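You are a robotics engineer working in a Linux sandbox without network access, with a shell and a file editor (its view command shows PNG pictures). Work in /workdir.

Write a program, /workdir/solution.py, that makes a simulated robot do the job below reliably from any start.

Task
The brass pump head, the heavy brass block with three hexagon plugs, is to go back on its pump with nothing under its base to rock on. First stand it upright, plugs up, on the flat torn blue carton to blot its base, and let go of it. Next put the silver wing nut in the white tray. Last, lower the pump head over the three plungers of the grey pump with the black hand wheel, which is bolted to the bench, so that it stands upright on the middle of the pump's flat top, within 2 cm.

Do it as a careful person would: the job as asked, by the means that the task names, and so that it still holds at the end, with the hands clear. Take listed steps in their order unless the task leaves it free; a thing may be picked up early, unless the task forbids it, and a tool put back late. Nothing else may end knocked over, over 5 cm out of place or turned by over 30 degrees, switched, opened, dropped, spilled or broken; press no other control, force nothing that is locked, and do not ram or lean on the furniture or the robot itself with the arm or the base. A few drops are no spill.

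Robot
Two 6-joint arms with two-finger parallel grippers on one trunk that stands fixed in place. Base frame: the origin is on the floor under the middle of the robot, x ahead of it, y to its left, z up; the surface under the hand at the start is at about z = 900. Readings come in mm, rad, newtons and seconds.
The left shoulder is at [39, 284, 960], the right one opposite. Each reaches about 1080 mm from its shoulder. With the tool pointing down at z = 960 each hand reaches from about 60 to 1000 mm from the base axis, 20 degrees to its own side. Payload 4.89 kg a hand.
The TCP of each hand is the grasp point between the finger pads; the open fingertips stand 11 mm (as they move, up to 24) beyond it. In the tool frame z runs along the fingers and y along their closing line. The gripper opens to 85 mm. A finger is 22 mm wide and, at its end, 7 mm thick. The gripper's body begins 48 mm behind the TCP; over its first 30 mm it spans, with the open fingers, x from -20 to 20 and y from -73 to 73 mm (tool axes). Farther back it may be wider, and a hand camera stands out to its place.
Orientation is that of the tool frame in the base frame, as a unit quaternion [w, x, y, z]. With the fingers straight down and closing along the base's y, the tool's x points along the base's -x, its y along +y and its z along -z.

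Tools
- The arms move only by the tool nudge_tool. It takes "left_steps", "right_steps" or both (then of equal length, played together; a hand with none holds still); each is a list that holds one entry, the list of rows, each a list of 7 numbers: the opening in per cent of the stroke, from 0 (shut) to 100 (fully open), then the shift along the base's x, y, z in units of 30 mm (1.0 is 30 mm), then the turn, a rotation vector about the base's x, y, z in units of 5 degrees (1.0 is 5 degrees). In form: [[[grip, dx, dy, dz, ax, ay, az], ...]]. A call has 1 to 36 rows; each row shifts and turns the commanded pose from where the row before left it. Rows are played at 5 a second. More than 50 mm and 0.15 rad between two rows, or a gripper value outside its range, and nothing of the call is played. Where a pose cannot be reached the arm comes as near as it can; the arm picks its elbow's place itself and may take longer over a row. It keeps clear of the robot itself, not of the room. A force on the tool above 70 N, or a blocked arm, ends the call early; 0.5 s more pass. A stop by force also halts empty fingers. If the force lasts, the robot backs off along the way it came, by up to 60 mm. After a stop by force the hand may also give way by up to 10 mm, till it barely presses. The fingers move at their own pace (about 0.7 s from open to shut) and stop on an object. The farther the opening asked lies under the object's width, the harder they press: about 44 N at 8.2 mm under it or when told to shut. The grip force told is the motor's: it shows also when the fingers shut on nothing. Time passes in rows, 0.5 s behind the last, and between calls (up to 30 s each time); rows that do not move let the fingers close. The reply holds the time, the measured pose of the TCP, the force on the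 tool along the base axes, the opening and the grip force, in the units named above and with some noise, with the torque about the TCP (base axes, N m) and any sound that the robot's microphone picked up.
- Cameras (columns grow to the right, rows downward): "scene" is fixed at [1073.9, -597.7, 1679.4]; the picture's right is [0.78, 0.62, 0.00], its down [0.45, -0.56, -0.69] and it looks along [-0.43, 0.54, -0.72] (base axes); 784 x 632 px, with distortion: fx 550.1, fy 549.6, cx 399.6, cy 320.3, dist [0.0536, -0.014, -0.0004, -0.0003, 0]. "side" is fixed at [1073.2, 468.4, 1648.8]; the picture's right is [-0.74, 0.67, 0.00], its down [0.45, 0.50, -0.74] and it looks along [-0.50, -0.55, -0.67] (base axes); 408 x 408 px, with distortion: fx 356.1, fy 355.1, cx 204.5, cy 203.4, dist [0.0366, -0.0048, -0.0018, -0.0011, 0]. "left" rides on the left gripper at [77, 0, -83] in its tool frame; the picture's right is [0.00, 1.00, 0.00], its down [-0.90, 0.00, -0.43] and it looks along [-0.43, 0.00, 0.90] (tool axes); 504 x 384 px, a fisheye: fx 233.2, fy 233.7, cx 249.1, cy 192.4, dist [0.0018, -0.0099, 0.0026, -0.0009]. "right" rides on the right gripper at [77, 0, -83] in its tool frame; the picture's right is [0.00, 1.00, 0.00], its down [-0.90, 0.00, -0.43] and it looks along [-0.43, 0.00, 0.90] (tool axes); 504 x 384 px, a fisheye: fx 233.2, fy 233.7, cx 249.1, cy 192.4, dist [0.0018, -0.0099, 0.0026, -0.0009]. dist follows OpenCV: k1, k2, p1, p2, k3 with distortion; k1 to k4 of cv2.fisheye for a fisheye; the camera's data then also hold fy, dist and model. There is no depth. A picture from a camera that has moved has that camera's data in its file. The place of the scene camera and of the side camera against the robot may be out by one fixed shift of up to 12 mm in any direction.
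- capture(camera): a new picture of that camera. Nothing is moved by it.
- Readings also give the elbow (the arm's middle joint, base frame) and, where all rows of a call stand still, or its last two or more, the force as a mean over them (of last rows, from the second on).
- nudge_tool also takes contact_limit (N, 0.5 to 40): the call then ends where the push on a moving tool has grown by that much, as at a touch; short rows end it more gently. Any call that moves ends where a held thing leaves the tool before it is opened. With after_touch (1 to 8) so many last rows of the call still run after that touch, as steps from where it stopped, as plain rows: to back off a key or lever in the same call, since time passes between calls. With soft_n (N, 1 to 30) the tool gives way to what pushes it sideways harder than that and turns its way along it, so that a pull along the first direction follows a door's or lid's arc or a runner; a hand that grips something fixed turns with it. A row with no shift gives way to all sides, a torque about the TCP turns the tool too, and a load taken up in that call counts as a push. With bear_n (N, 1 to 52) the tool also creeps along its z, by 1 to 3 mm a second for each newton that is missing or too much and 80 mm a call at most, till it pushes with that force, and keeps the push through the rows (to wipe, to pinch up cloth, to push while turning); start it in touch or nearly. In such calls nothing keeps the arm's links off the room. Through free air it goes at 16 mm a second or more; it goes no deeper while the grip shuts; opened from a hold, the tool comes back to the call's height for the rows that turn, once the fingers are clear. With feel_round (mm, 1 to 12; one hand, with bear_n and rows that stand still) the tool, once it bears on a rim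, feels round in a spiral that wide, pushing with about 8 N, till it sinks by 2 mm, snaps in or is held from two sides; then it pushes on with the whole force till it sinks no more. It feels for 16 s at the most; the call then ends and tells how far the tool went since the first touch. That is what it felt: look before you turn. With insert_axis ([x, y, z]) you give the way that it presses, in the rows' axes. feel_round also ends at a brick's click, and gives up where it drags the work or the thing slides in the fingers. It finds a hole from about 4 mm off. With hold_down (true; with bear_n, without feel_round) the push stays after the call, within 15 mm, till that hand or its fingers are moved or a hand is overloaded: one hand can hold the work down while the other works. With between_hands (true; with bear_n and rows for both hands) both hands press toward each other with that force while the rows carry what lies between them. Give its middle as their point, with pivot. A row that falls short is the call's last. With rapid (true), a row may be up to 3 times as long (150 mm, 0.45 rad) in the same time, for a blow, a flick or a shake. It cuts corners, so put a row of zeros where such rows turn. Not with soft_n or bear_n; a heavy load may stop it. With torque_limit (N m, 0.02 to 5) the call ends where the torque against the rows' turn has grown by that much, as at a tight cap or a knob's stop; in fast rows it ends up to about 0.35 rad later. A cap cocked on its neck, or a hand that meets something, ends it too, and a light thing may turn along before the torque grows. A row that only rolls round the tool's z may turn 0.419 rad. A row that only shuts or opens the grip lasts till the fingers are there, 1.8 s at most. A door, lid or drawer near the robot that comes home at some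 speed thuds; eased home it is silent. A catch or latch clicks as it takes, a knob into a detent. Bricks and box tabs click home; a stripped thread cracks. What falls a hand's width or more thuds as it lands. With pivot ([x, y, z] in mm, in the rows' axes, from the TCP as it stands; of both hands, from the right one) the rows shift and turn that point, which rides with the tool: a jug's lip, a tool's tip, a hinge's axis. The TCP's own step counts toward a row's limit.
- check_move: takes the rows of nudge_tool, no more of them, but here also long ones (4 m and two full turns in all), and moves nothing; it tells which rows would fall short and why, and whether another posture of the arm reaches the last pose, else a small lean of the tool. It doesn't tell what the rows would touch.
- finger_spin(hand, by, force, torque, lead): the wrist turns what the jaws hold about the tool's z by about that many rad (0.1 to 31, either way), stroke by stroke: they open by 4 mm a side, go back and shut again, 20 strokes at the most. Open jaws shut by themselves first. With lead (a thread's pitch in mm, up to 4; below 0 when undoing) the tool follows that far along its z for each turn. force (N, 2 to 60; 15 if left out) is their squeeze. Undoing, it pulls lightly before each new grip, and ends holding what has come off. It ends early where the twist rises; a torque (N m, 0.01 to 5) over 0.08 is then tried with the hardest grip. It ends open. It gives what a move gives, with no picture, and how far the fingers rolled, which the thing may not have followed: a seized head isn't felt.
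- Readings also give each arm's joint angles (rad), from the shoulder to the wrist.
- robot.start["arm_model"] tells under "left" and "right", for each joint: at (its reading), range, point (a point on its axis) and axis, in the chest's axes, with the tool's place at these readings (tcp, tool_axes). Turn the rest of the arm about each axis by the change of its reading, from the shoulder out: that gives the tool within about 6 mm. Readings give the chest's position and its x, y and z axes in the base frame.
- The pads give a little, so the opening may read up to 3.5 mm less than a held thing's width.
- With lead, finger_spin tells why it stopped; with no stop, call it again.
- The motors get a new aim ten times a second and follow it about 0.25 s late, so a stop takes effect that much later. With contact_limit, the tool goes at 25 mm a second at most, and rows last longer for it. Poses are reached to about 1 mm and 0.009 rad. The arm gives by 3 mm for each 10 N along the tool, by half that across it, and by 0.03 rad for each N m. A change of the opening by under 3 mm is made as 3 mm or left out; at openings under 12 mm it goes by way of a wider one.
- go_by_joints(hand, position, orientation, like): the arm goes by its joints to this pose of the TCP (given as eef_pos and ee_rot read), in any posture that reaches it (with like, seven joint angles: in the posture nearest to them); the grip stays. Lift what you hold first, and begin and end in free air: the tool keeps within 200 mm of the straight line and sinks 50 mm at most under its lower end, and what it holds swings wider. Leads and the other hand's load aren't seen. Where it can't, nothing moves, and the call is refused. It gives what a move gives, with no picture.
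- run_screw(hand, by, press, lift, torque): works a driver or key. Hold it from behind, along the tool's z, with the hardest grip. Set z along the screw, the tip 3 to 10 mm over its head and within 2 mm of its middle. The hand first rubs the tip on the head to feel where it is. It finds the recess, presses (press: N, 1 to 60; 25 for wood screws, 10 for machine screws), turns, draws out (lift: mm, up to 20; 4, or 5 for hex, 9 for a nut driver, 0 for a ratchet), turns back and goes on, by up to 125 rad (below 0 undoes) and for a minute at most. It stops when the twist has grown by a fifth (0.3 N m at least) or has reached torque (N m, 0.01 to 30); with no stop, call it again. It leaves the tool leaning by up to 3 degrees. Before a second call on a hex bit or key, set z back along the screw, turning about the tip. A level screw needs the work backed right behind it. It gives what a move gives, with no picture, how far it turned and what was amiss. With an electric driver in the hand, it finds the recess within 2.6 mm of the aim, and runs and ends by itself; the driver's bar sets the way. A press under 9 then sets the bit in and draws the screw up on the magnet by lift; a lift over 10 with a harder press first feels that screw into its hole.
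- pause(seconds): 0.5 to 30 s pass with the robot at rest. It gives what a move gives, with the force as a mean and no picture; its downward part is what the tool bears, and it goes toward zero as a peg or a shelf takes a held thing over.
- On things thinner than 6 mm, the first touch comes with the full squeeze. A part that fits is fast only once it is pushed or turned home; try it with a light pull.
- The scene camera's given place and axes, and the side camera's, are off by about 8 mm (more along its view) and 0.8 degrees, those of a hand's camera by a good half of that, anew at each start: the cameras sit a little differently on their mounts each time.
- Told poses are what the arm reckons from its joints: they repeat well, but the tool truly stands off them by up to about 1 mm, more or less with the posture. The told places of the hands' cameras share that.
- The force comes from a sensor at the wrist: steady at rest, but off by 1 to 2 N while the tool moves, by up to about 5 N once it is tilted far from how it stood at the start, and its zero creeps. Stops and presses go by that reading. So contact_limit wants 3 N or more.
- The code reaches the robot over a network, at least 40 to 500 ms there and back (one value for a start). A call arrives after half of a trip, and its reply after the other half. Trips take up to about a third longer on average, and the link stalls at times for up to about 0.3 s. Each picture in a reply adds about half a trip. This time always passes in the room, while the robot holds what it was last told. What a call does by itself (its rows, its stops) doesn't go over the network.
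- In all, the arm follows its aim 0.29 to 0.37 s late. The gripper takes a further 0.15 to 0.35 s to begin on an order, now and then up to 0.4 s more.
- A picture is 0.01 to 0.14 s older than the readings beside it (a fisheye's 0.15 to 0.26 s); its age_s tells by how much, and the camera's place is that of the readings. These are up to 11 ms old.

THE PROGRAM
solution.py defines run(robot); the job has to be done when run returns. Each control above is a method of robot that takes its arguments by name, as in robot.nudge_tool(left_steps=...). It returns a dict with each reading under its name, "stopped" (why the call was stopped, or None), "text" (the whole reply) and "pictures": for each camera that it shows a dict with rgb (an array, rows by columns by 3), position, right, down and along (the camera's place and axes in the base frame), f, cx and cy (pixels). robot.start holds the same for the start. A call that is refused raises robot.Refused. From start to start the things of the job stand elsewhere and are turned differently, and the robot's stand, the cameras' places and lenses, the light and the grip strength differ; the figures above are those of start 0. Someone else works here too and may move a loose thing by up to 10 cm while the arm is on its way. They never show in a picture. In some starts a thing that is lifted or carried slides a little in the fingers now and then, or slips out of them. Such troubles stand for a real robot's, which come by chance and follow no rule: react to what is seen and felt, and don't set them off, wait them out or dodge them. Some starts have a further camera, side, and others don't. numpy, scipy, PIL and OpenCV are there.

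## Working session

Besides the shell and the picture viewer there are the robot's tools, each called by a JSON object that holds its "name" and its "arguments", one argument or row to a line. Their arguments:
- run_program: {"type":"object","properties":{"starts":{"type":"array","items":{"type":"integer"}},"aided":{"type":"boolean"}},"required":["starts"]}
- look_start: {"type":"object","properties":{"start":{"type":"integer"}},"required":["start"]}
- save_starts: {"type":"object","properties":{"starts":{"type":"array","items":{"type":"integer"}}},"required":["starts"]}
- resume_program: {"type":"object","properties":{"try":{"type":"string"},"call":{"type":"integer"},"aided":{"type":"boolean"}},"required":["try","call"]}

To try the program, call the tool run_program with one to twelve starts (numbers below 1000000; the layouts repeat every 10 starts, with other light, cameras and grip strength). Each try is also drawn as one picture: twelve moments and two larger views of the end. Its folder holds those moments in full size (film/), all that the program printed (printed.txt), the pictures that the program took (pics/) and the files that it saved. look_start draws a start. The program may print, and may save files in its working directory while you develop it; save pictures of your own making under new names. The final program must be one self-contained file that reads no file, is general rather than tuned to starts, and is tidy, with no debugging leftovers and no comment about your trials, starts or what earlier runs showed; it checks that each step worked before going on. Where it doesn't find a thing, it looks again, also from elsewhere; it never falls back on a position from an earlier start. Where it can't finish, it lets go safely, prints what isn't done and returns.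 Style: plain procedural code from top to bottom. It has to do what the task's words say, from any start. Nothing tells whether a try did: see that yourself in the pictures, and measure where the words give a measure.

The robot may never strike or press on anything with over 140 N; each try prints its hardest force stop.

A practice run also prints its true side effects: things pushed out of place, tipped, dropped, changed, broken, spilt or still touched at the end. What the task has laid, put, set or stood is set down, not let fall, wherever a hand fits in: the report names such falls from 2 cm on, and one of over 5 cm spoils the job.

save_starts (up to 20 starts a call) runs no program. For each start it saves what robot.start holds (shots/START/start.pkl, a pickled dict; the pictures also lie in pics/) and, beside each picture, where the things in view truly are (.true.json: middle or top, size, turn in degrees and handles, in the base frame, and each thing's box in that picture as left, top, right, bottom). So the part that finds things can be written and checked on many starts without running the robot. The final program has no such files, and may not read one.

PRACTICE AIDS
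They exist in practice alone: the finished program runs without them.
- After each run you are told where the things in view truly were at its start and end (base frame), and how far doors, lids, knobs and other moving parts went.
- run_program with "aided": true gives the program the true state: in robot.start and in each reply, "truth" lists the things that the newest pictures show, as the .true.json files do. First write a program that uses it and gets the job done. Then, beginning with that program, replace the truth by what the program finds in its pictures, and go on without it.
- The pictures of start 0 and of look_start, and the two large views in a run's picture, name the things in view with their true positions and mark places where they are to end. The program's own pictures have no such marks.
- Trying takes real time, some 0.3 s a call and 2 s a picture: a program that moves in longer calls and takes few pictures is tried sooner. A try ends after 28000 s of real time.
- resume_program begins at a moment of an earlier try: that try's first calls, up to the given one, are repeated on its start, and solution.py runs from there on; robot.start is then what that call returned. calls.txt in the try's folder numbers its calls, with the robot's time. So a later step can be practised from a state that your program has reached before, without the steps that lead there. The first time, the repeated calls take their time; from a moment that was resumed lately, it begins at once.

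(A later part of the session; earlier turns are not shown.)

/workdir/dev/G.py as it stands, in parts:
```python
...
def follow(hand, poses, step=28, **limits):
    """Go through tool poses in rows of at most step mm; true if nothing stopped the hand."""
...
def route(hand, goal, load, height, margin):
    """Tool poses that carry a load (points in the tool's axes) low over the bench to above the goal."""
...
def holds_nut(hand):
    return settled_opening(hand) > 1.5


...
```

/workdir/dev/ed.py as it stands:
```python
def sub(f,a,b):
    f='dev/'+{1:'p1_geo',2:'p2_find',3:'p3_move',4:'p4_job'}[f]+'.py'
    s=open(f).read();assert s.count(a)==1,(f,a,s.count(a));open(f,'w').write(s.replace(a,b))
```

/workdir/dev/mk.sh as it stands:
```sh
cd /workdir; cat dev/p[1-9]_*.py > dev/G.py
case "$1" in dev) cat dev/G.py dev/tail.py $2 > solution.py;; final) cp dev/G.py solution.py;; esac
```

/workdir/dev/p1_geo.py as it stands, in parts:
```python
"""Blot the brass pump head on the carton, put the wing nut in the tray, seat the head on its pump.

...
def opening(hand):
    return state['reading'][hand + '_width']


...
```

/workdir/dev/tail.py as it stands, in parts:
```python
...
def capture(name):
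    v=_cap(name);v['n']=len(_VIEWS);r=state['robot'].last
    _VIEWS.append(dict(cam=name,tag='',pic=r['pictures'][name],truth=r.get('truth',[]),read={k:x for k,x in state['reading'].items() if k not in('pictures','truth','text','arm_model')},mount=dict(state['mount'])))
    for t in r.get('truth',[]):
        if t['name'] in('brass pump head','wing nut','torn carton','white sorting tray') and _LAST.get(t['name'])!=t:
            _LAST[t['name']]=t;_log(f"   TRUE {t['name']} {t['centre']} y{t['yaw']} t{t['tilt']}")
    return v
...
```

```bash
cd /workdir && awk '$1>95' runs/026_start219/log.txt | grep -E "track_head|TRUE (brass|white|wing)|follow|pick_|release|carry_|seated|sight_deck" | sed 's/stopped in row/row/; s/the commanded.*//; s/brass pump head/H/; s/white sorting//; s/track_head(view#/th(/; s/\[[0-9.]*\]$//' | cut -c1-130
```

```text
  98.1 th(12, <550.0 99.7 898.9 y89.5 t0.7>) -> (0.83, <550.5 99.7 898.8 y89.5 t0.6>) 
 105.6    TRUE H [551.0, 100.0, 924.0] y-90.0 t0
 105.6 th(13, <550.5 99.7 898.8 y89.5 t0.6>) -> (0.81, <551.6 99.2 899.6 y89.5 t0.2>) 
 110.1    follow right <551.1 99.9 979.7 y-90.7 t169.3> off 4.2 w 18.7 F [0.0, 0.3, -11.7] None
 110.1    TRUE H [551.0, 100.0, 928.0] y-90.0 t0
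 110.1 th(14, <552.1 99.6 906.6 y89.5 t0.2>) -> (0.80, <551.8 99.3 903.9 y89.7 t0.4>) 
 110.1 pick_head(right, <0.0 0.0 53.0 y180.0 t170.0>) -> True 
 113.4    follow right <547.3 -62.7 1021.9 y-101.0 t169.1> off 4.1 w 18.7 F [0.0, 0.8, -11.4] None
 113.4    TRUE H [548.0, -62.0, 971.0] y-100.0 t1
 113.4 th(15, <547.9 -63.1 946.1 y79.3 t0.5>) -> (0.79, <547.7 -62.6 946.8 y79.3 t0.7>) 
 116.5    TRUE H [595.0, -215.0, 966.0] y-111.0 t0
 116.5 th(16, <595.5 -215.4 942.2 y68.6 t0.1>) -> (0.81, <595.7 -215.8 942.4 y68.5 t0.5>) 
 119.6    TRUE H [743.0, -240.0, 965.0] y-122.0 t0
 119.6 th(17, <743.3 -241.3 941.7 y58.1 t0.1>) -> (0.77, <743.0 -240.7 941.4 y58.0 t0.5>) 
 122.3    TRUE H [798.0, -300.0, 966.0] y-128.0 t0
 122.3 th(18, <797.4 -300.0 942.0 y51.6 t0.2>) -> (0.80, <797.7 -300.4 942.1 y51.8 t0.2>) 
 122.3 carry_head(right, <798.0 -300.2 911.0 y52.0 t0.0>) -> True 
 124.9    TRUE H [865.0, -352.0, 966.0] y-127.0 t1
 124.9 th(19, <865.2 -352.4 942.1 y52.3 t0.4>) -> (0.78, <865.4 -352.2 941.7 y52.2 t0.7>) 
 124.9 carry_head(right, <865.0 -352.5 911.0 y52.0 t0.0>) -> True 
 131.1    follow right <864.7 -353.3 989.2 y-128.1 t169.5> off 18.7 w 18.7 F [-0.3, -1.2, -7.1] row 19 (right hand): the force on 
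 132.6    TRUE H [865.0, -352.0, 937.0] y-127.0 t2
 132.6 th(20, <864.4 -352.7 913.6 y52.1 t0.3>) -> (0.79, <865.0 -351.2 912.9 y52.1 t1.8>) 
 137.4    TRUE H [865.0, -353.0, 936.0] y-128.0 t4
 137.4 th(21, <865.0 -351.2 912.9 y52.1 t1.8>) -> (0.88, <866.1 -351.3 910.9 y51.9 t4.6>) 
 137.4 release_head(right) -> True 
 189.3 pick_nut(left, <798.1 57.3 1008.0 y90.7 t180.0>, 30) -> True 
 190.9    follow left <798.7 18.9 1005.2 y93.0 t178.4> off 456.6 w 2.7 F [-0.4, 0.1, -0.5] row 5 (left hand): the held thing left 
 192.3    TRUE wing nut [799.0, 13.0, 968.0] y-87.0 t26
 199.1    TRUE wing nut [625.0, -412.0, 928.0] y-55.0 t3
 199.1    TRUE  tray [609.0, -451.0, 909.0] y87.0 t0
 202.1    TRUE wing nut [629.0, -486.0, 992.0] y-57.0 t17
 204.8 carry_nut(left, 0, arr(240, 3)) -> True 
 209.3    follow left <603.5 -439.9 930.1 y122.3 t144.8> off 14.9 w 3.1 F [0.0, 0.7, 2.7] row 19 (left hand): the force on the too
 227.8    TRUE wing nut [623.0, -451.0, 909.0] y21.0 t114
 227.8    TRUE  tray [613.0, -457.0, 909.0] y87.0 t0
 241.6 sight_deck(right, <0.0 0.0 53.0 y180.0 t155.0>, <790.2 109.6 981.9 y89.5 t0.0>) -> <790.5 109.5 981.2 y89.4 t0.0> 
 247.6 th(33, <867.1 -352.0 911.7 y51.9 t3.5>) -> (0.83, <865.6 -351.7 911.8 y51.9 t4.1>) 
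 254.7    TRUE H [866.0, -354.0, 936.0] y-128.0 t4
 254.7 th(34, <865.6 -351.7 911.8 y51.9 t4.1>) -> (0.82, <866.0 -352.1 912.2 y51.7 t4.1>) 
 259.3    follow right <866.6 -357.6 992.7 y-129.3 t151.7> off 4.2 w 18.7 F [0.0, -0.2, -11.3] None
 259.3    TRUE H [865.0, -356.0, 939.0] y-128.0 t4
 259.3 th(35, <867.1 -352.6 921.6 y51.7 t4.1>) -> (0.83, <865.0 -354.5 915.4 y51.9 t3.9>) 
 259.3 pick_head(right, <0.0 0.0 53.0 y180.0 t155.0>) -> True 
 262.5    follow right <886.0 -194.5 1025.0 y-117.6 t152.6> off 2.5 w 18.7 F [0.2, -0.1, -11.2] None
 262.5    TRUE H [885.0, -193.0, 971.0] y-116.0 t6
 262.5 th(36, <884.3 -193.3 947.7 y63.2 t2.7>) -> (0.84, <886.0 -191.2 947.5 y63.2 t5.5>) 
 265.7    TRUE H [903.0, -39.0, 970.0] y-105.0 t5
 265.7 th(37, <903.3 -38.1 946.3 y74.2 t3.5>) -> (0.84, <903.7 -37.3 946.4 y74.2 t4.8>) 
 270.0    TRUE H [770.0, 97.0, 1053.0] y-90.0 t4
 270.0 th(38, <771.0 94.3 1030.2 y89.4 t0.2>) -> (0.84, <770.8 97.9 1029.2 y89.3 t3.9>) 
 270.0 carry_head(right, <790.5 109.5 981.2 y89.4 t0.0>) -> True 
 271.8    follow right <776.6 106.0 1106.4 y-90.6 t160.7> off 16.6 w 18.7 F [-0.9, 0.2, -10.9] None
 277.9    follow right <785.9 113.8 1064.4 y-90.6 t162.9> off 21.8 w 18.7 F [-1.1, 1.0, -9.1] row 27 (right hand): the force on th
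 279.3    TRUE H [786.0, 107.0, 1011.0] y-90.0 t0
 279.3 th(39, <787.1 106.1 986.7 y89.4 t0.4>) -> (0.75, <786.4 106.0 986.8 y89.8 t0.3>) 
 279.3 seated(<786.4 106.0 986.8 y89.8 t0.3>, <790.5 109.5 981.2 y89.4 t0.0>, 3) -> False 
 281.4    follow right <784.1 111.3 1073.0 y-90.5 t162.8> off 2.7 w 18.7 F [-0.2, 0.5, -11.0] None
 281.4    TRUE H [785.0, 106.0, 1019.0] y-90.0 t1
 281.4 th(40, <784.8 105.0 995.2 y89.7 t0.2>) -> (0.78, <785.4 104.9 995.0 y89.4 t0.6>) 
 283.7    follow right <784.1 111.4 1073.0 y-90.5 t162.8> off 7.1 w 18.7 F [-0.3, 0.2, -11.0] None
 286.3    follow right <785.6 114.0 1063.5 y-90.5 t162.8> off 20.8 w 18.7 F [-1.2, 1.7, -7.8] row 10 (right hand): the force on th
 287.7    TRUE H [787.0, 108.0, 1008.0] y-91.0 t1
 287.7 th(41, <787.0 106.6 984.8 y89.5 t0.6>) -> (0.75, <787.2 107.0 984.4 y89.0 t1.1>) 
 287.7 seated(<787.2 107.0 984.4 y89.0 t1.1>, <790.5 109.5 981.2 y89.4 t0.0>, 3) -> False 
 289.8    TRUE H [786.0, 107.0, 1017.0] y-91.0 t2
 289.8 th(42, <786.3 106.9 993.3 y89.0 t1.5>) -> (0.79, <786.3 107.2 993.5 y88.4 t1.6>) 
 291.3    follow right <784.6 112.7 1071.7 y-90.5 t162.8> off 8.0 w 18.7 F [-0.3, 0.1, -10.6] None
 293.5    follow right <786.4 114.4 1060.8 y-90.1 t163.1> off 18.3 w 18.7 F [-0.4, 0.3, -8.7] row 8 (right hand): the force on the
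 294.9    TRUE H [787.0, 108.0, 1006.0] y-91.0 t0
 294.9 th(43, <788.1 108.5 982.6 y88.9 t1.3>) -> (0.74, <787.1 107.6 981.9 y88.8 t0.2>) 
 294.9 seated(<787.1 107.6 981.9 y88.8 t0.2>, <790.5 109.5 981.2 y89.4 t0.0>, 3) -> True 
 298.7    follow right <785.3 113.7 1060.7 y-90.1 t163.4> off 55.1 w 62.4 F [-0.6, 0.3, 0.5] None
 298.7 th(44, <787.1 107.6 981.9 y88.8 t0.2>) -> (0.78, <787.1 107.4 982.1 y88.7 t0.4>) 
 298.7 release_head(right) -> True 
 298.7 seated(<787.1 107.4 982.1 y88.7 t0.4>, <790.5 109.5 981.2 y89.4 t0.0>, 2.50) -> True 
```

```bash
cd /workdir && python - <<'EOF'
import sys;sys.path.insert(0,'dev')
from ed import sub
sub(4,'''        follow(hand, route(hand, goal, load, height, 10), 25)
        return holds_nut(hand)
''','''        for _ in range(3):
            by_wings = opening(hand) < 7
            arrived = follow(hand, route(hand, goal, load + [0, 0, 22 * by_wings], height, 10), 25)
            if not holds_nut(hand) or arrived:
                break
        return holds_nut(hand)
''')
sub(4,'''    """Bring the held nut over the tray, looking where that lies now; true if it got there."""
''','''    """Bring the held nut over the tray, looking where that lies now; true if it got there.

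    A nut that has slid down till the fingers have only its wings is carried that much higher.
    """
''')
EOF
sh dev/mk.sh dev; grep -h "follow.* w [0-9.]* .*left the tool" runs/0*/log.txt | awk '{for(i=1;i<=NF;i++) if($i=="w") print $(i+1)}' | sort -n | uniq -c | tr '\n' ';'; echo; grep -h -A1 "carry_nut.*True" runs/0[12]*/log.txt | grep follow | awk '{for(i=1;i<=NF;i++) if($i=="w") print $(i+1)}' | sort -n | uniq -c | tr '\n' ';'
```

```text
     58 0.0;      1 2.7;      1 18.7;
      1 1.6;      1 2.8;      1 3.1;      1 6.0;      1 8.3;      2 8.7;      5 12.2;      6 12.3;     17 12.4;     16 12.5;      1 12.6;      2 12.8;      1 12.9;      1 14.4;      1 16.0;      2 16.1;      3 37.1;      1 37.3;      1 37.6;
```

{"name": "run_program", "arguments": {
  "starts": [219,222,223,224,225,226,227,228,229,230],
  "aided": true
}}

```text
start 219: the program ran to its end; ended at 804 s after 424 calls; force stops 0; side effects: none; picture: runs/027_start219/film.png
truly, at the start (base frame, mm): brass pump head middle [550.0, 100.0, 924.0], turned -90.0 degrees; torn carton middle [878.0, -352.0, 907.0], turned -36.0 degrees; wing nut middle [799.0, 57.0, 992.0], turned -90.0 degrees; white sorting tray middle [588.0, -358.0, 909.0], turned 99.0 degrees; pump deck top [790.0, 110.0, 982.0], turned -90.0 degrees; valve plug middle [550.0, 130.0, 951.0], turned -90.0 degrees; valve plug middle [550.0, 100.0, 951.0], turned -90.0 degrees; valve plug middle [550.0, 70.0, 951.0], turned -90.0 degrees; water seal middle [680.0, -331.0, 902.0], turned 10.0 degrees; scuffed brass spacer middle [701.0, -300.0, 904.0], turned -70.0 degrees; water seal middle [699.0, -342.0, 902.0], turned -50.0 degrees
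truly, at the end (base frame, mm): brass pump head middle [787.0, 109.0, 1006.0], turned -91.0 degrees; torn carton middle [882.0, -347.0, 907.0], turned -39.0 degrees; wing nut middle [589.0, -360.0, 914.0], turned -57.0 degrees; white sorting tray middle [588.0, -358.0, 909.0], turned 99.0 degrees; pump deck top [790.0, 110.0, 982.0], turned -90.0 degrees; shop rag middle [449.0, 629.0, 914.0], its own corners [[465.0, 695.0, 901.0], [487.0, 546.0, 903.0], [424.0, 562.0, 917.0], [423.0, 664.0, 901.0]], 42% lying open
truly, parts that move: left pump plunger slides from -4 (shut) to 4 (open) mm: -0 at the start, -0 to -0 on the way, -0 at the end; middle pump plunger slides from -4 (shut) to 4 (open) mm: 3.5 at the start, 3.1 to 3.5 on the way, 3.4 at the end; pump hand wheel turns from 0 (shut) to 360 (open) degrees: 0 at the start, 0 to 0.6 on the way, 0.6 at the end; right pump plunger slides from -4 (shut) to 4 (open) mm: -3.5 at the start, -3.5 to -3.5 on the way, -3.5 at the end; torn carton flap turns from 0 (shut) to 120 (open) degrees: -0 at the start, -6.1 to -0 on the way, -5.8 at the end
Done: blotting the pump head on the carton
Done: putting the wing nut in the tray
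The pump head caught 23 mm above the deck.
The pump head caught 23 mm above the deck.
The pump head caught 23 mm above the deck.
The pump head caught 23 mm above the deck.
The pump head caught 22 mm above the deck.
The pump head caught 22 mm above the deck.
The pump head caught 24 mm above the deck.
The pump head caught 23 mm above the deck.
The pump head caught 23 mm above the deck.
The pump head caught 23 mm above the deck.
The pump head caught 23 mm above the deck.
The pump head caught 23 mm above the deck.
The pump head caught 23 mm above the deck.
The pump head caught 23 mm above the deck.
The pump head caught 22 mm above the deck.
The pump head caught 22 mm above the deck.
The pump head caught 22 mm above the deck.
The pump head caught 22 mm above the deck.
The pump head has slid in the fingers and is set down for a new grip.
The pump head slipped out of the fingers.
The pump head caught 24 mm above the deck.
The pump head caught 23 mm above the deck.
The pump head caught 23 mm above the deck.
The pump head caught 23 mm above the deck.
The pump head caught 23 mm above the deck.
The pump head caught 23 mm above the deck.
The pump head slipped out of the fingers.
The pump head caught 6 mm above the deck.
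Done: seating the pump head on the pump
Done: taking the hands clear

start 222: the program ran to its end; ended at 292 s after 106 calls; force stops 0; side effects: none; picture: runs/027_start222/film.png
truly, at the start (base frame, mm): brass pump head middle [500.0, 200.0, 924.0], turned -90.0 degrees; torn carton middle [882.0, -265.0, 907.0], turned -172.0 degrees; wing nut middle [749.0, 157.0, 992.0], turned -90.0 degrees; white sorting tray middle [418.0, -19.0, 909.0], turned -85.0 degrees; pump deck top [740.0, 210.0, 982.0], turned -90.0 degrees; valve plug middle [500.0, 200.0, 951.0], turned -90.0 degrees; valve plug middle [500.0, 170.0, 951.0], turned -90.0 degrees; valve plug middle [500.0, 230.0, 951.0], turned -90.0 degrees; middle pump plunger middle [740.0, 210.0, 991.0], slid to 3.5 (shut -4.0, open 4.0); large o-ring middle [619.0, -86.0, 901.0], turned 20.0 degrees; left pump plunger middle [740.0, 240.0, 987.0], slid to -0.0 (shut -4.0, open 4.0); worn oil seal middle [740.0, 210.0, 984.0], turned -40.0 degrees; worn oil seal middle [740.0, 180.0, 984.0], turned 10.0 degrees; right pump plunger middle [740.0, 180.0, 984.0], slid to -3.5 (shut -4.0, open 4.0); worn oil seal middle [740.0, 240.0, 984.0], turned -90.0 degrees; large o-ring middle [627.0, -63.0, 902.0], turned -70.0 degrees
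truly, at the end (base frame, mm): brass pump head middle [740.0, 210.0, 1006.0], turned -90.0 degrees; torn carton middle [882.0, -266.0, 907.0], turned -172.0 degrees; wing nut middle [419.0, -20.0, 914.0], turned -51.0 degrees; white sorting tray middle [418.0, -19.0, 909.0], turned -85.0 degrees; pump deck top [740.0, 210.0, 982.0], turned -90.0 degrees; shop rag middle [399.0, 729.0, 914.0], its own corners [[415.0, 795.0, 901.0], [437.0, 646.0, 903.0], [374.0, 662.0, 917.0], [373.0, 764.0, 901.0]], 42% lying open
truly, parts that move: middle pump plunger slides from -4 (shut) to 4 (open) mm: 3.5 at the start, 3.5 to 3.5 on the way, 3.5 at the end; left pump plunger slides from -4 (shut) to 4 (open) mm: -0 at the start, -0 to -0 on the way, -0 at the end; right pump plunger slides from -4 (shut) to 4 (open) mm: -3.5 at the start, -3.5 to -3.5 on the way, -3.5 at the end; pump hand wheel turns from 0 (shut) to 360 (open) degrees: 0 at the start, 0 to 0 on the way, 0 at the end; torn carton flap turns from 0 (shut) to 120 (open) degrees: -0 at the start, -6.1 to -0 on the way, -6.1 at the end; top right spares cabinet drawer slides from 0 (shut) to 125 (open) mm: 0 at the start, 0 to 0 on the way, 0 at the end; middle right spares cabinet drawer slides from 0 (shut) to 125 (open) mm: 0 at the start, 0 to 0 on the way, 0 at the end; top third spares cabinet drawer slides from 0 (shut) to 125 (open) mm: 0 at the start, 0 to 0 on the way, 0 at the end
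Done: blotting the pump head on the carton
Done: putting the wing nut in the tray
Done: seating the pump head on the pump
Done: taking the hands clear

start 223: the program ran to its end; ended at 293 s after 109 calls; force stops 0; side effects: none; picture: runs/027_start223/film.png
truly, at the start (base frame, mm): brass pump head middle [500.0, 200.0, 924.0], turned -90.0 degrees; torn carton middle [899.0, -273.0, 907.0], turned -134.0 degrees; wing nut middle [749.0, 157.0, 992.0], turned -90.0 degrees; white sorting tray middle [542.0, -224.0, 909.0], turned -178.0 degrees; pump deck top [740.0, 210.0, 982.0], turned -90.0 degrees; valve plug middle [500.0, 230.0, 951.0], turned -90.0 degrees; valve plug middle [500.0, 200.0, 951.0], turned -90.0 degrees; valve plug middle [500.0, 170.0, 951.0], turned -90.0 degrees; left pump plunger middle [740.0, 240.0, 987.0], slid to -0.0 (shut -4.0, open 4.0); middle pump plunger middle [740.0, 210.0, 991.0], slid to 3.5 (shut -4.0, open 4.0); worn oil seal middle [740.0, 240.0, 984.0], turned -90.0 degrees; worn oil seal middle [740.0, 210.0, 984.0], turned -40.0 degrees; worn oil seal middle [740.0, 180.0, 984.0], turned 10.0 degrees; right pump plunger middle [740.0, 180.0, 984.0], slid to -3.5 (shut -4.0, open 4.0); pump hand wheel middle [740.0, 296.0, 948.0], turned to 0.0 degrees (shut 0.0, open 360.0); hex key middle [630.0, 85.0, 902.0], turned -10.0 degrees
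truly, at the end (base frame, mm): brass pump head middle [740.0, 211.0, 1006.0], turned -90.0 degrees; torn carton middle [901.0, -274.0, 907.0], turned -134.0 degrees; wing nut middle [541.0, -224.0, 914.0], turned -53.0 degrees; white sorting tray middle [542.0, -224.0, 909.0], turned -178.0 degrees; pump deck top [740.0, 210.0, 982.0], turned -90.0 degrees; shop rag middle [399.0, 729.0, 914.0], its own corners [[415.0, 795.0, 901.0], [437.0, 646.0, 903.0], [374.0, 662.0, 917.0], [373.0, 764.0, 901.0]], 42% lying open
truly, parts that move: left pump plunger slides from -4 (shut) to 4 (open) mm: -0 at the start, -0 to -0 on the way, -0 at the end; middle pump plunger slides from -4 (shut) to 4 (open) mm: 3.5 at the start, 3.5 to 3.5 on the way, 3.5 at the end; right pump plunger slides from -4 (shut) to 4 (open) mm: -3.5 at the start, -3.5 to -3.5 on the way, -3.5 at the end; pump hand wheel turns from 0 (shut) to 360 (open) degrees: 0 at the start, 0 to 0 on the way, 0 at the end; torn carton flap turns from 0 (shut) to 120 (open) degrees: -0 at the start, -6.1 to -0 on the way, -6.1 at the end; top right spares cabinet drawer slides from 0 (shut) to 125 (open) mm: 0 at the start, 0 to 0 on the way, 0 at the end; middle right spares cabinet drawer slides from 0 (shut) to 125 (open) mm: 0 at the start, 0 to 0 on the way, 0 at the end; top third spares cabinet drawer slides from 0 (shut) to 125 (open) mm: 0 at the start, 0 to 0 on the way, 0 at the end
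Done: blotting the pump head on the carton
Done: putting the wing nut in the tray
Done: seating the pump head on the pump
Done: taking the hands clear

start 224: the program ran to its end; ended at 359 s after 140 calls; force stops 0; side effects: none; picture: runs/027_start224/film.png
truly, at the start (base frame, mm): brass pump head middle [500.0, 100.0, 924.0], turned -90.0 degrees; torn carton middle [823.0, -300.0, 907.0], turned 64.0 degrees; wing nut middle [749.0, 57.0, 992.0], turned -90.0 degrees; white sorting tray middle [517.0, -272.0, 909.0], turned -66.0 degrees; pump deck top [740.0, 110.0, 982.0], turned -90.0 degrees; valve plug middle [500.0, 130.0, 951.0], turned -90.0 degrees; valve plug middle [500.0, 100.0, 951.0], turned -90.0 degrees; valve plug middle [500.0, 70.0, 951.0], turned -90.0 degrees; water seal middle [630.0, -331.0, 902.0], turned 10.0 degrees; scuffed brass spacer middle [652.0, -299.0, 904.0], turned -70.0 degrees; water seal middle [649.0, -342.0, 902.0], turned -50.0 degrees; large o-ring middle [619.0, -186.0, 901.0], turned 20.0 degrees; oil seal middle [670.0, -273.0, 902.0], turned -90.0 degrees; clean brass spacer middle [678.0, -327.0, 904.0], turned -12.0 degrees; water seal middle [675.0, -353.0, 902.0], turned -90.0 degrees; large o-ring middle [627.0, -163.0, 902.0], turned -70.0 degrees
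truly, at the end (base frame, mm): brass pump head middle [741.0, 111.0, 1006.0], turned -90.0 degrees; torn carton middle [822.0, -299.0, 907.0], turned 64.0 degrees; wing nut middle [518.0, -272.0, 914.0], turned -162.0 degrees; white sorting tray middle [517.0, -272.0, 909.0], turned -66.0 degrees; pump deck top [740.0, 110.0, 982.0], turned -90.0 degrees; shop rag middle [399.0, 629.0, 914.0], its own corners [[415.0, 695.0, 901.0], [437.0, 546.0, 903.0], [374.0, 562.0, 917.0], [373.0, 664.0, 901.0]], 42% lying open; seal carrier middle [700.0, -500.0, 906.0], turned -70.0 degrees
truly, parts that move: left pump plunger slides from -4 (shut) to 4 (open) mm: -0 at the start, -0 to -0 on the way, -0 at the end; middle pump plunger slides from -4 (shut) to 4 (open) mm: 3.5 at the start, 3.5 to 3.5 on the way, 3.5 at the end; pump hand wheel turns from 0 (shut) to 360 (open) degrees: 0 at the start, 0 to 0 on the way, 0 at the end; right pump plunger slides from -4 (shut) to 4 (open) mm: -3.5 at the start, -3.5 to -3.5 on the way, -3.5 at the end; torn carton flap turns from 0 (shut) to 120 (open) degrees: -0 at the start, -6.1 to -0 on the way, -6.1 at the end
The pump head slipped out of the fingers.
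Done: blotting the pump head on the carton
The wing nut slipped out of the fingers.
Done: putting the wing nut in the tray
Done: seating the pump head on the pump
Done: taking the hands clear

start 225: the program ran to its end; ended at 308 s after 104 calls; force stops 0; side effects: none; picture: runs/027_start225/film.png
truly, at the start (base frame, mm): brass pump head middle [450.0, 100.0, 924.0], turned -90.0 degrees; torn carton middle [858.0, -383.0, 907.0], turned -156.0 degrees; wing nut middle [699.0, 57.0, 992.0], turned -90.0 degrees; white sorting tray middle [424.0, -339.0, 909.0], turned 113.0 degrees; pump deck top [690.0, 110.0, 982.0], turned -90.0 degrees; water seal middle [580.0, -331.0, 902.0], turned 10.0 degrees; scuffed brass spacer middle [601.0, -300.0, 904.0], turned -70.0 degrees; valve plug middle [450.0, 130.0, 951.0], turned -90.0 degrees; valve plug middle [450.0, 100.0, 951.0], turned -90.0 degrees; valve plug middle [450.0, 70.0, 951.0], turned -90.0 degrees; water seal middle [599.0, -342.0, 902.0], turned -50.0 degrees; large o-ring middle [569.0, -186.0, 901.0], turned 20.0 degrees; oil seal middle [620.0, -273.0, 902.0], turned -90.0 degrees; clean brass spacer middle [628.0, -327.0, 904.0], turned -12.0 degrees; large o-ring middle [577.0, -163.0, 902.0], turned -70.0 degrees; oil seal middle [635.0, -292.0, 902.0], turned -60.0 degrees
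truly, at the end (base frame, mm): brass pump head middle [690.0, 111.0, 1006.0], turned -90.0 degrees; torn carton middle [859.0, -384.0, 907.0], turned -156.0 degrees; wing nut middle [426.0, -338.0, 914.0], turned -168.0 degrees; white sorting tray middle [424.0, -339.0, 909.0], turned 113.0 degrees; pump deck top [690.0, 110.0, 982.0], turned -90.0 degrees; shop rag middle [349.0, 629.0, 914.0], its own corners [[365.0, 695.0, 901.0], [387.0, 546.0, 903.0], [324.0, 562.0, 917.0], [323.0, 664.0, 901.0]], 42% lying open; seal carrier middle [650.0, -500.0, 906.0], turned -70.0 degrees; water seal middle [580.0, -331.0, 902.0], turned 10.0 degrees; water seal middle [599.0, -342.0, 902.0], turned -50.0 degrees; task lamp button middle [670.0, 705.0, 912.0], slid to -0.0 (shut 0.0, open 3.0); water seal middle [625.0, -353.0, 902.0], turned -90.0 degrees; steel dip cup middle [705.0, -650.0, 925.0], turned -90.0 degrees; nail brush middle [720.0, 510.0, 917.0], turned -80.0 degrees
truly, parts that move: left pump plunger slides from -4 (shut) to 4 (open) mm: -0 at the start, -0 to -0 on the way, -0 at the end; middle pump plunger slides from -4 (shut) to 4 (open) mm: 3.5 at the start, 3.5 to 3.5 on the way, 3.5 at the end; pump hand wheel turns from 0 (shut) to 360 (open) degrees: 0 at the start, 0 to 0 on the way, 0 at the end; right pump plunger slides from -4 (shut) to 4 (open) mm: -3.5 at the start, -3.5 to -3.5 on the way, -3.5 at the end; task lamp button slides from 0 (shut) to 3 (open) mm: -0 at the start, -0 to -0 on the way, -0 at the end; torn carton flap turns from 0 (shut) to 120 (open) degrees: -0 at the start, -6.1 to -0 on the way, -6.1 at the end; top right spares cabinet drawer slides from 0 (shut) to 125 (open) mm: 0 at the start, 0 to 0 on the way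, 0 at the end; middle right spares cabinet drawer slides from 0 (shut) to 125 (open) mm: 0 at the start, 0 to 0 on the way, 0 at the end
Done: blotting the pump head on the carton
Done: putting the wing nut in the tray
Done: seating the pump head on the pump
Done: taking the hands clear

start 226: the program ran to its end; ended at 350 s after 142 calls; force stops 0; side effects: none; picture: runs/027_start226/film.png
truly, at the start (base frame, mm): brass pump head middle [500.0, 200.0, 924.0], turned -90.0 degrees; torn carton middle [892.0, -26.0, 907.0], turned 26.0 degrees; wing nut middle [749.0, 157.0, 992.0], turned -90.0 degrees; white sorting tray middle [541.0, -285.0, 909.0], turned 100.0 degrees; pump deck top [740.0, 210.0, 982.0], turned -90.0 degrees; valve plug middle [500.0, 230.0, 951.0], turned -90.0 degrees; valve plug middle [500.0, 200.0, 951.0], turned -90.0 degrees; valve plug middle [500.0, 170.0, 951.0], turned -90.0 degrees; water seal middle [630.0, -231.0, 902.0], turned 10.0 degrees; large o-ring middle [619.0, -86.0, 901.0], turned 20.0 degrees; scuffed brass spacer middle [652.0, -199.0, 904.0], turned -70.0 degrees; water seal middle [649.0, -242.0, 902.0], turned -50.0 degrees; large o-ring middle [627.0, -63.0, 902.0], turned -70.0 degrees; large o-ring middle [636.0, -65.0, 901.0], turned 0.0 degrees; oil seal middle [670.0, -173.0, 902.0], turned -90.0 degrees; clean brass spacer middle [678.0, -227.0, 904.0], turned -12.0 degrees
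truly, at the end (base frame, mm): brass pump head middle [741.0, 209.0, 1006.0], turned -90.0 degrees; torn carton middle [893.0, -23.0, 907.0], turned 26.0 degrees; wing nut middle [541.0, -284.0, 914.0], turned -56.0 degrees; white sorting tray middle [541.0, -285.0, 909.0], turned 100.0 degrees; pump deck top [740.0, 210.0, 982.0], turned -90.0 degrees
truly, parts that move: middle pump plunger slides from -4 (shut) to 4 (open) mm: 3.5 at the start, 3.5 to 3.5 on the way, 3.5 at the end; left pump plunger slides from -4 (shut) to 4 (open) mm: -0 at the start, -0 to -0 on the way, -0 at the end; right pump plunger slides from -4 (shut) to 4 (open) mm: -3.5 at the start, -3.5 to -3.5 on the way, -3.5 at the end; pump hand wheel turns from 0 (shut) to 360 (open) degrees: 0 at the start, 0 to 0 on the way, 0 at the end; torn carton flap turns from 0 (shut) to 120 (open) degrees: -0 at the start, -6.1 to -0 on the way, -5.8 at the end; middle second spares cabinet drawer slides from 0 (shut) to 125 (open) mm: 0 at the start, 0 to 0 on the way, 0 at the end; middle left spares cabinet drawer slides from 0 (shut) to 125 (open) mm: 0 at the start, 0 to 0 on the way, 0 at the end; top left spares cabinet drawer slides from 0 (shut) to 125 (open) mm: 0 at the start, 0 to 0 on the way, 0 at the end
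The pump head slipped out of the fingers.
The pump head has slid in the fingers and is set down for a new grip.
Done: blotting the pump head on the carton
Done: putting the wing nut in the tray
The pump head slipped out of the fingers.
Done: seating the pump head on the pump
Done: taking the hands clear

start 227: the program ran to its end; ended at 267 s after 99 calls; force stops 0; side effects: none; picture: runs/027_start227/film.png
truly, at the start (base frame, mm): brass pump head middle [450.0, 200.0, 924.0], turned -90.0 degrees; torn carton middle [859.0, 37.0, 907.0], turned 11.0 degrees; wing nut middle [686.0, 163.0, 992.0], turned -3.0 degrees; white sorting tray middle [361.0, -50.0, 909.0], turned -73.0 degrees; pump deck top [690.0, 210.0, 982.0], turned -90.0 degrees; valve plug middle [450.0, 230.0, 951.0], turned -90.0 degrees; valve plug middle [450.0, 200.0, 951.0], turned -90.0 degrees; valve plug middle [450.0, 170.0, 951.0], turned -90.0 degrees; left pump plunger middle [690.0, 240.0, 987.0], slid to -0.0 (shut -4.0, open 4.0); worn oil seal middle [690.0, 240.0, 984.0], turned -90.0 degrees; middle pump plunger middle [690.0, 210.0, 991.0], slid to 3.5 (shut -4.0, open 4.0); pump hand wheel middle [690.0, 296.0, 948.0], turned to 0.0 degrees (shut 0.0, open 360.0); worn oil seal middle [690.0, 210.0, 984.0], turned -40.0 degrees; worn oil seal middle [690.0, 180.0, 984.0], turned 10.0 degrees; right pump plunger middle [690.0, 180.0, 984.0], slid to -3.5 (shut -4.0, open 4.0); large o-ring middle [569.0, -86.0, 901.0], turned 20.0 degrees
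truly, at the end (base frame, mm): brass pump head middle [690.0, 209.0, 1006.0], turned -90.0 degrees; torn carton middle [859.0, 37.0, 907.0], turned 11.0 degrees; wing nut middle [362.0, -52.0, 914.0], turned 33.0 degrees; white sorting tray middle [361.0, -50.0, 909.0], turned -73.0 degrees; pump deck top [690.0, 210.0, 982.0], turned -90.0 degrees; shop rag middle [349.0, 729.0, 914.0], its own corners [[365.0, 795.0, 901.0], [387.0, 646.0, 903.0], [324.0, 662.0, 917.0], [323.0, 764.0, 901.0]], 42% lying open; steel dip cup middle [705.0, -550.0, 925.0], turned -90.0 degrees; seal carrier middle [650.0, -400.0, 906.0], turned -70.0 degrees; nail brush middle [720.0, 610.0, 917.0], turned -80.0 degrees
truly, parts that move: left pump plunger slides from -4 (shut) to 4 (open) mm: -0 at the start, -0 to -0 on the way, -0 at the end; middle pump plunger slides from -4 (shut) to 4 (open) mm: 3.5 at the start, 3.5 to 3.5 on the way, 3.5 at the end; pump hand wheel turns from 0 (shut) to 360 (open) degrees: 0 at the start, 0 to 0 on the way, 0 at the end; right pump plunger slides from -4 (shut) to 4 (open) mm: -3.5 at the start, -3.5 to -3.5 on the way, -3.5 at the end; torn carton flap turns from 0 (shut) to 120 (open) degrees: -0 at the start, -6.1 to -0 on the way, -6.1 at the end; top left spares cabinet drawer slides from 0 (shut) to 125 (open) mm: 0 at the start, 0 to 0 on the way, 0 at the end; middle left spares cabinet drawer slides from 0 (shut) to 125 (open) mm: 0 at the start, 0 to 0 on the way, 0 at the end; bottom left spares cabinet drawer slides from 0 (shut) to 125 (open) mm: 0 at the start, 0 to 0 on the way, 0 at the end
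Done: blotting the pump head on the carton
Done: putting the wing nut in the tray
Done: seating the pump head on the pump
Done: taking the hands clear

start 228: the program ran to its end; ended at 302 s after 100 calls; force stops 0; side effects: none; picture: runs/027_start228/film.png
truly, at the start (base frame, mm): brass pump head middle [500.0, 150.0, 924.0], turned -90.0 degrees; torn carton middle [865.0, -219.0, 907.0], turned -154.0 degrees; wing nut middle [749.0, 107.0, 992.0], turned -90.0 degrees; white sorting tray middle [515.0, -186.0, 909.0], turned 16.0 degrees; pump deck top [740.0, 160.0, 982.0], turned -90.0 degrees; valve plug middle [500.0, 150.0, 951.0], turned -90.0 degrees; valve plug middle [500.0, 180.0, 951.0], turned -90.0 degrees; valve plug middle [500.0, 120.0, 951.0], turned -90.0 degrees; middle pump plunger middle [740.0, 160.0, 991.0], slid to 3.5 (shut -4.0, open 4.0); large o-ring middle [619.0, -136.0, 901.0], turned 20.0 degrees; left pump plunger middle [740.0, 190.0, 987.0], slid to -0.0 (shut -4.0, open 4.0); worn oil seal middle [740.0, 160.0, 984.0], turned -40.0 degrees; large o-ring middle [627.0, -113.0, 902.0], turned -70.0 degrees; worn oil seal middle [740.0, 190.0, 984.0], turned -90.0 degrees; worn oil seal middle [740.0, 130.0, 984.0], turned 10.0 degrees; right pump plunger middle [740.0, 130.0, 984.0], slid to -3.5 (shut -4.0, open 4.0)
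truly, at the end (base frame, mm): brass pump head middle [739.0, 160.0, 1006.0], turned -90.0 degrees; torn carton middle [866.0, -220.0, 907.0], turned -154.0 degrees; wing nut middle [516.0, -186.0, 914.0], turned -53.0 degrees; white sorting tray middle [515.0, -186.0, 909.0], turned 16.0 degrees; pump deck top [740.0, 160.0, 982.0], turned -90.0 degrees; shop rag middle [399.0, 679.0, 914.0], its own corners [[415.0, 745.0, 901.0], [437.0, 596.0, 903.0], [374.0, 612.0, 917.0], [373.0, 714.0, 901.0]], 42% lying open
truly, parts that move: middle pump plunger slides from -4 (shut) to 4 (open) mm: 3.5 at the start, 3.5 to 3.5 on the way, 3.5 at the end; left pump plunger slides from -4 (shut) to 4 (open) mm: -0 at the start, -0 to -0 on the way, -0 at the end; right pump plunger slides from -4 (shut) to 4 (open) mm: -3.5 at the start, -3.5 to -3.5 on the way, -3.5 at the end; pump hand wheel turns from 0 (shut) to 360 (open) degrees: 0 at the start, 0 to 0 on the way, 0 at the end; torn carton flap turns from 0 (shut) to 120 (open) degrees: -0 at the start, -6.1 to -0 on the way, -6.1 at the end; middle left spares cabinet drawer slides from 0 (shut) to 125 (open) mm: 0 at the start, 0 to 0 on the way, 0 at the end
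Done: blotting the pump head on the carton
Done: putting the wing nut in the tray
Done: seating the pump head on the pump
Done: taking the hands clear

start 229: the program ran to its end; ended at 319 s after 120 calls; force stops 0; side effects: none; picture: runs/027_start229/film.png
truly, at the start (base frame, mm): brass pump head middle [550.0, 100.0, 924.0], turned -90.0 degrees; torn carton middle [878.0, -352.0, 907.0], turned -36.0 degrees; wing nut middle [799.0, 57.0, 992.0], turned -90.0 degrees; white sorting tray middle [588.0, -358.0, 909.0], turned 99.0 degrees; pump deck top [790.0, 110.0, 982.0], turned -90.0 degrees; valve plug middle [550.0, 130.0, 951.0], turned -90.0 degrees; valve plug middle [550.0, 100.0, 951.0], turned -90.0 degrees; valve plug middle [550.0, 70.0, 951.0], turned -90.0 degrees; water seal middle [680.0, -331.0, 902.0], turned 10.0 degrees; scuffed brass spacer middle [701.0, -300.0, 904.0], turned -70.0 degrees; water seal middle [699.0, -342.0, 902.0], turned -50.0 degrees; oil seal middle [720.0, -273.0, 902.0], turned -90.0 degrees; clean brass spacer middle [728.0, -327.0, 904.0], turned -12.0 degrees; water seal middle [725.0, -353.0, 902.0], turned -90.0 degrees; large o-ring middle [669.0, -186.0, 901.0], turned 20.0 degrees; oil seal middle [735.0, -292.0, 902.0], turned -60.0 degrees
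truly, at the end (base frame, mm): brass pump head middle [789.0, 109.0, 1006.0], turned -90.0 degrees; torn carton middle [878.0, -350.0, 907.0], turned -36.0 degrees; wing nut middle [587.0, -359.0, 914.0], turned -56.0 degrees; white sorting tray middle [588.0, -358.0, 909.0], turned 99.0 degrees; pump deck top [790.0, 110.0, 982.0], turned -90.0 degrees; shop rag middle [449.0, 629.0, 914.0], its own corners [[465.0, 695.0, 901.0], [487.0, 546.0, 903.0], [424.0, 562.0, 917.0], [423.0, 664.0, 901.0]], 42% lying open
truly, parts that move: left pump plunger slides from -4 (shut) to 4 (open) mm: -0 at the start, -0 to -0 on the way, -0 at the end; middle pump plunger slides from -4 (shut) to 4 (open) mm: 3.5 at the start, 3.5 to 3.5 on the way, 3.5 at the end; pump hand wheel turns from 0 (shut) to 360 (open) degrees: 0 at the start, 0 to 0 on the way, 0 at the end; right pump plunger slides from -4 (shut) to 4 (open) mm: -3.5 at the start, -3.5 to -3.5 on the way, -3.5 at the end; torn carton flap turns from 0 (shut) to 120 (open) degrees: -0 at the start, -6.1 to -0 on the way, -6.1 at the end
Done: blotting the pump head on the carton
Done: putting the wing nut in the tray
The pump head has slid in the fingers and is set down for a new grip.
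Done: seating the pump head on the pump
Done: taking the hands clear

start 230: the program ran to its end; ended at 297 s after 104 calls; force stops 0; side effects: none; picture: runs/027_start230/film.png
truly, at the start (base frame, mm): brass pump head middle [550.0, 150.0, 924.0], turned -90.0 degrees; torn carton middle [860.0, -331.0, 908.0], turned -4.0 degrees; wing nut middle [799.0, 107.0, 992.0], turned -90.0 degrees; white sorting tray middle [425.0, -48.0, 909.0], turned -169.0 degrees; pump deck top [790.0, 160.0, 982.0], turned -90.0 degrees; water seal middle [680.0, -281.0, 902.0], turned 10.0 degrees; scuffed brass spacer middle [701.0, -250.0, 904.0], turned -70.0 degrees; valve plug middle [550.0, 120.0, 951.0], turned -90.0 degrees; valve plug middle [550.0, 150.0, 951.0], turned -90.0 degrees; water seal middle [699.0, -292.0, 902.0], turned -50.0 degrees; oil seal middle [720.0, -223.0, 902.0], turned -90.0 degrees; valve plug middle [550.0, 180.0, 951.0], turned -90.0 degrees; clean brass spacer middle [728.0, -277.0, 904.0], turned -12.0 degrees; oil seal middle [735.0, -242.0, 902.0], turned -60.0 degrees; back-up washer middle [721.0, -133.0, 901.0], turned -90.0 degrees; water seal middle [725.0, -303.0, 902.0], turned -90.0 degrees
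truly, at the end (base frame, mm): brass pump head middle [790.0, 160.0, 1006.0], turned -90.0 degrees; torn carton middle [860.0, -331.0, 908.0], turned -4.0 degrees; wing nut middle [425.0, -47.0, 914.0], turned -52.0 degrees; white sorting tray middle [425.0, -48.0, 909.0], turned -169.0 degrees; pump deck top [790.0, 160.0, 982.0], turned -90.0 degrees
truly, parts that move: left pump plunger slides from -4 (shut) to 4 (open) mm: -0 at the start, -0 to -0 on the way, -0 at the end; middle pump plunger slides from -4 (shut) to 4 (open) mm: 3.5 at the start, 3.5 to 3.5 on the way, 3.5 at the end; right pump plunger slides from -4 (shut) to 4 (open) mm: -3.5 at the start, -3.5 to -3.5 on the way, -3.5 at the end; pump hand wheel turns from 0 (shut) to 360 (open) degrees: 0 at the start, 0 to 0 on the way, 0 at the end; torn carton flap turns from 0 (shut) to 120 (open) degrees: 2.4 at the start, 2.4 to 2.8 on the way, 2.4 at the end
Done: blotting the pump head on the carton
Done: putting the wing nut in the tray
Done: seating the pump head on the pump
Done: taking the hands clear
```

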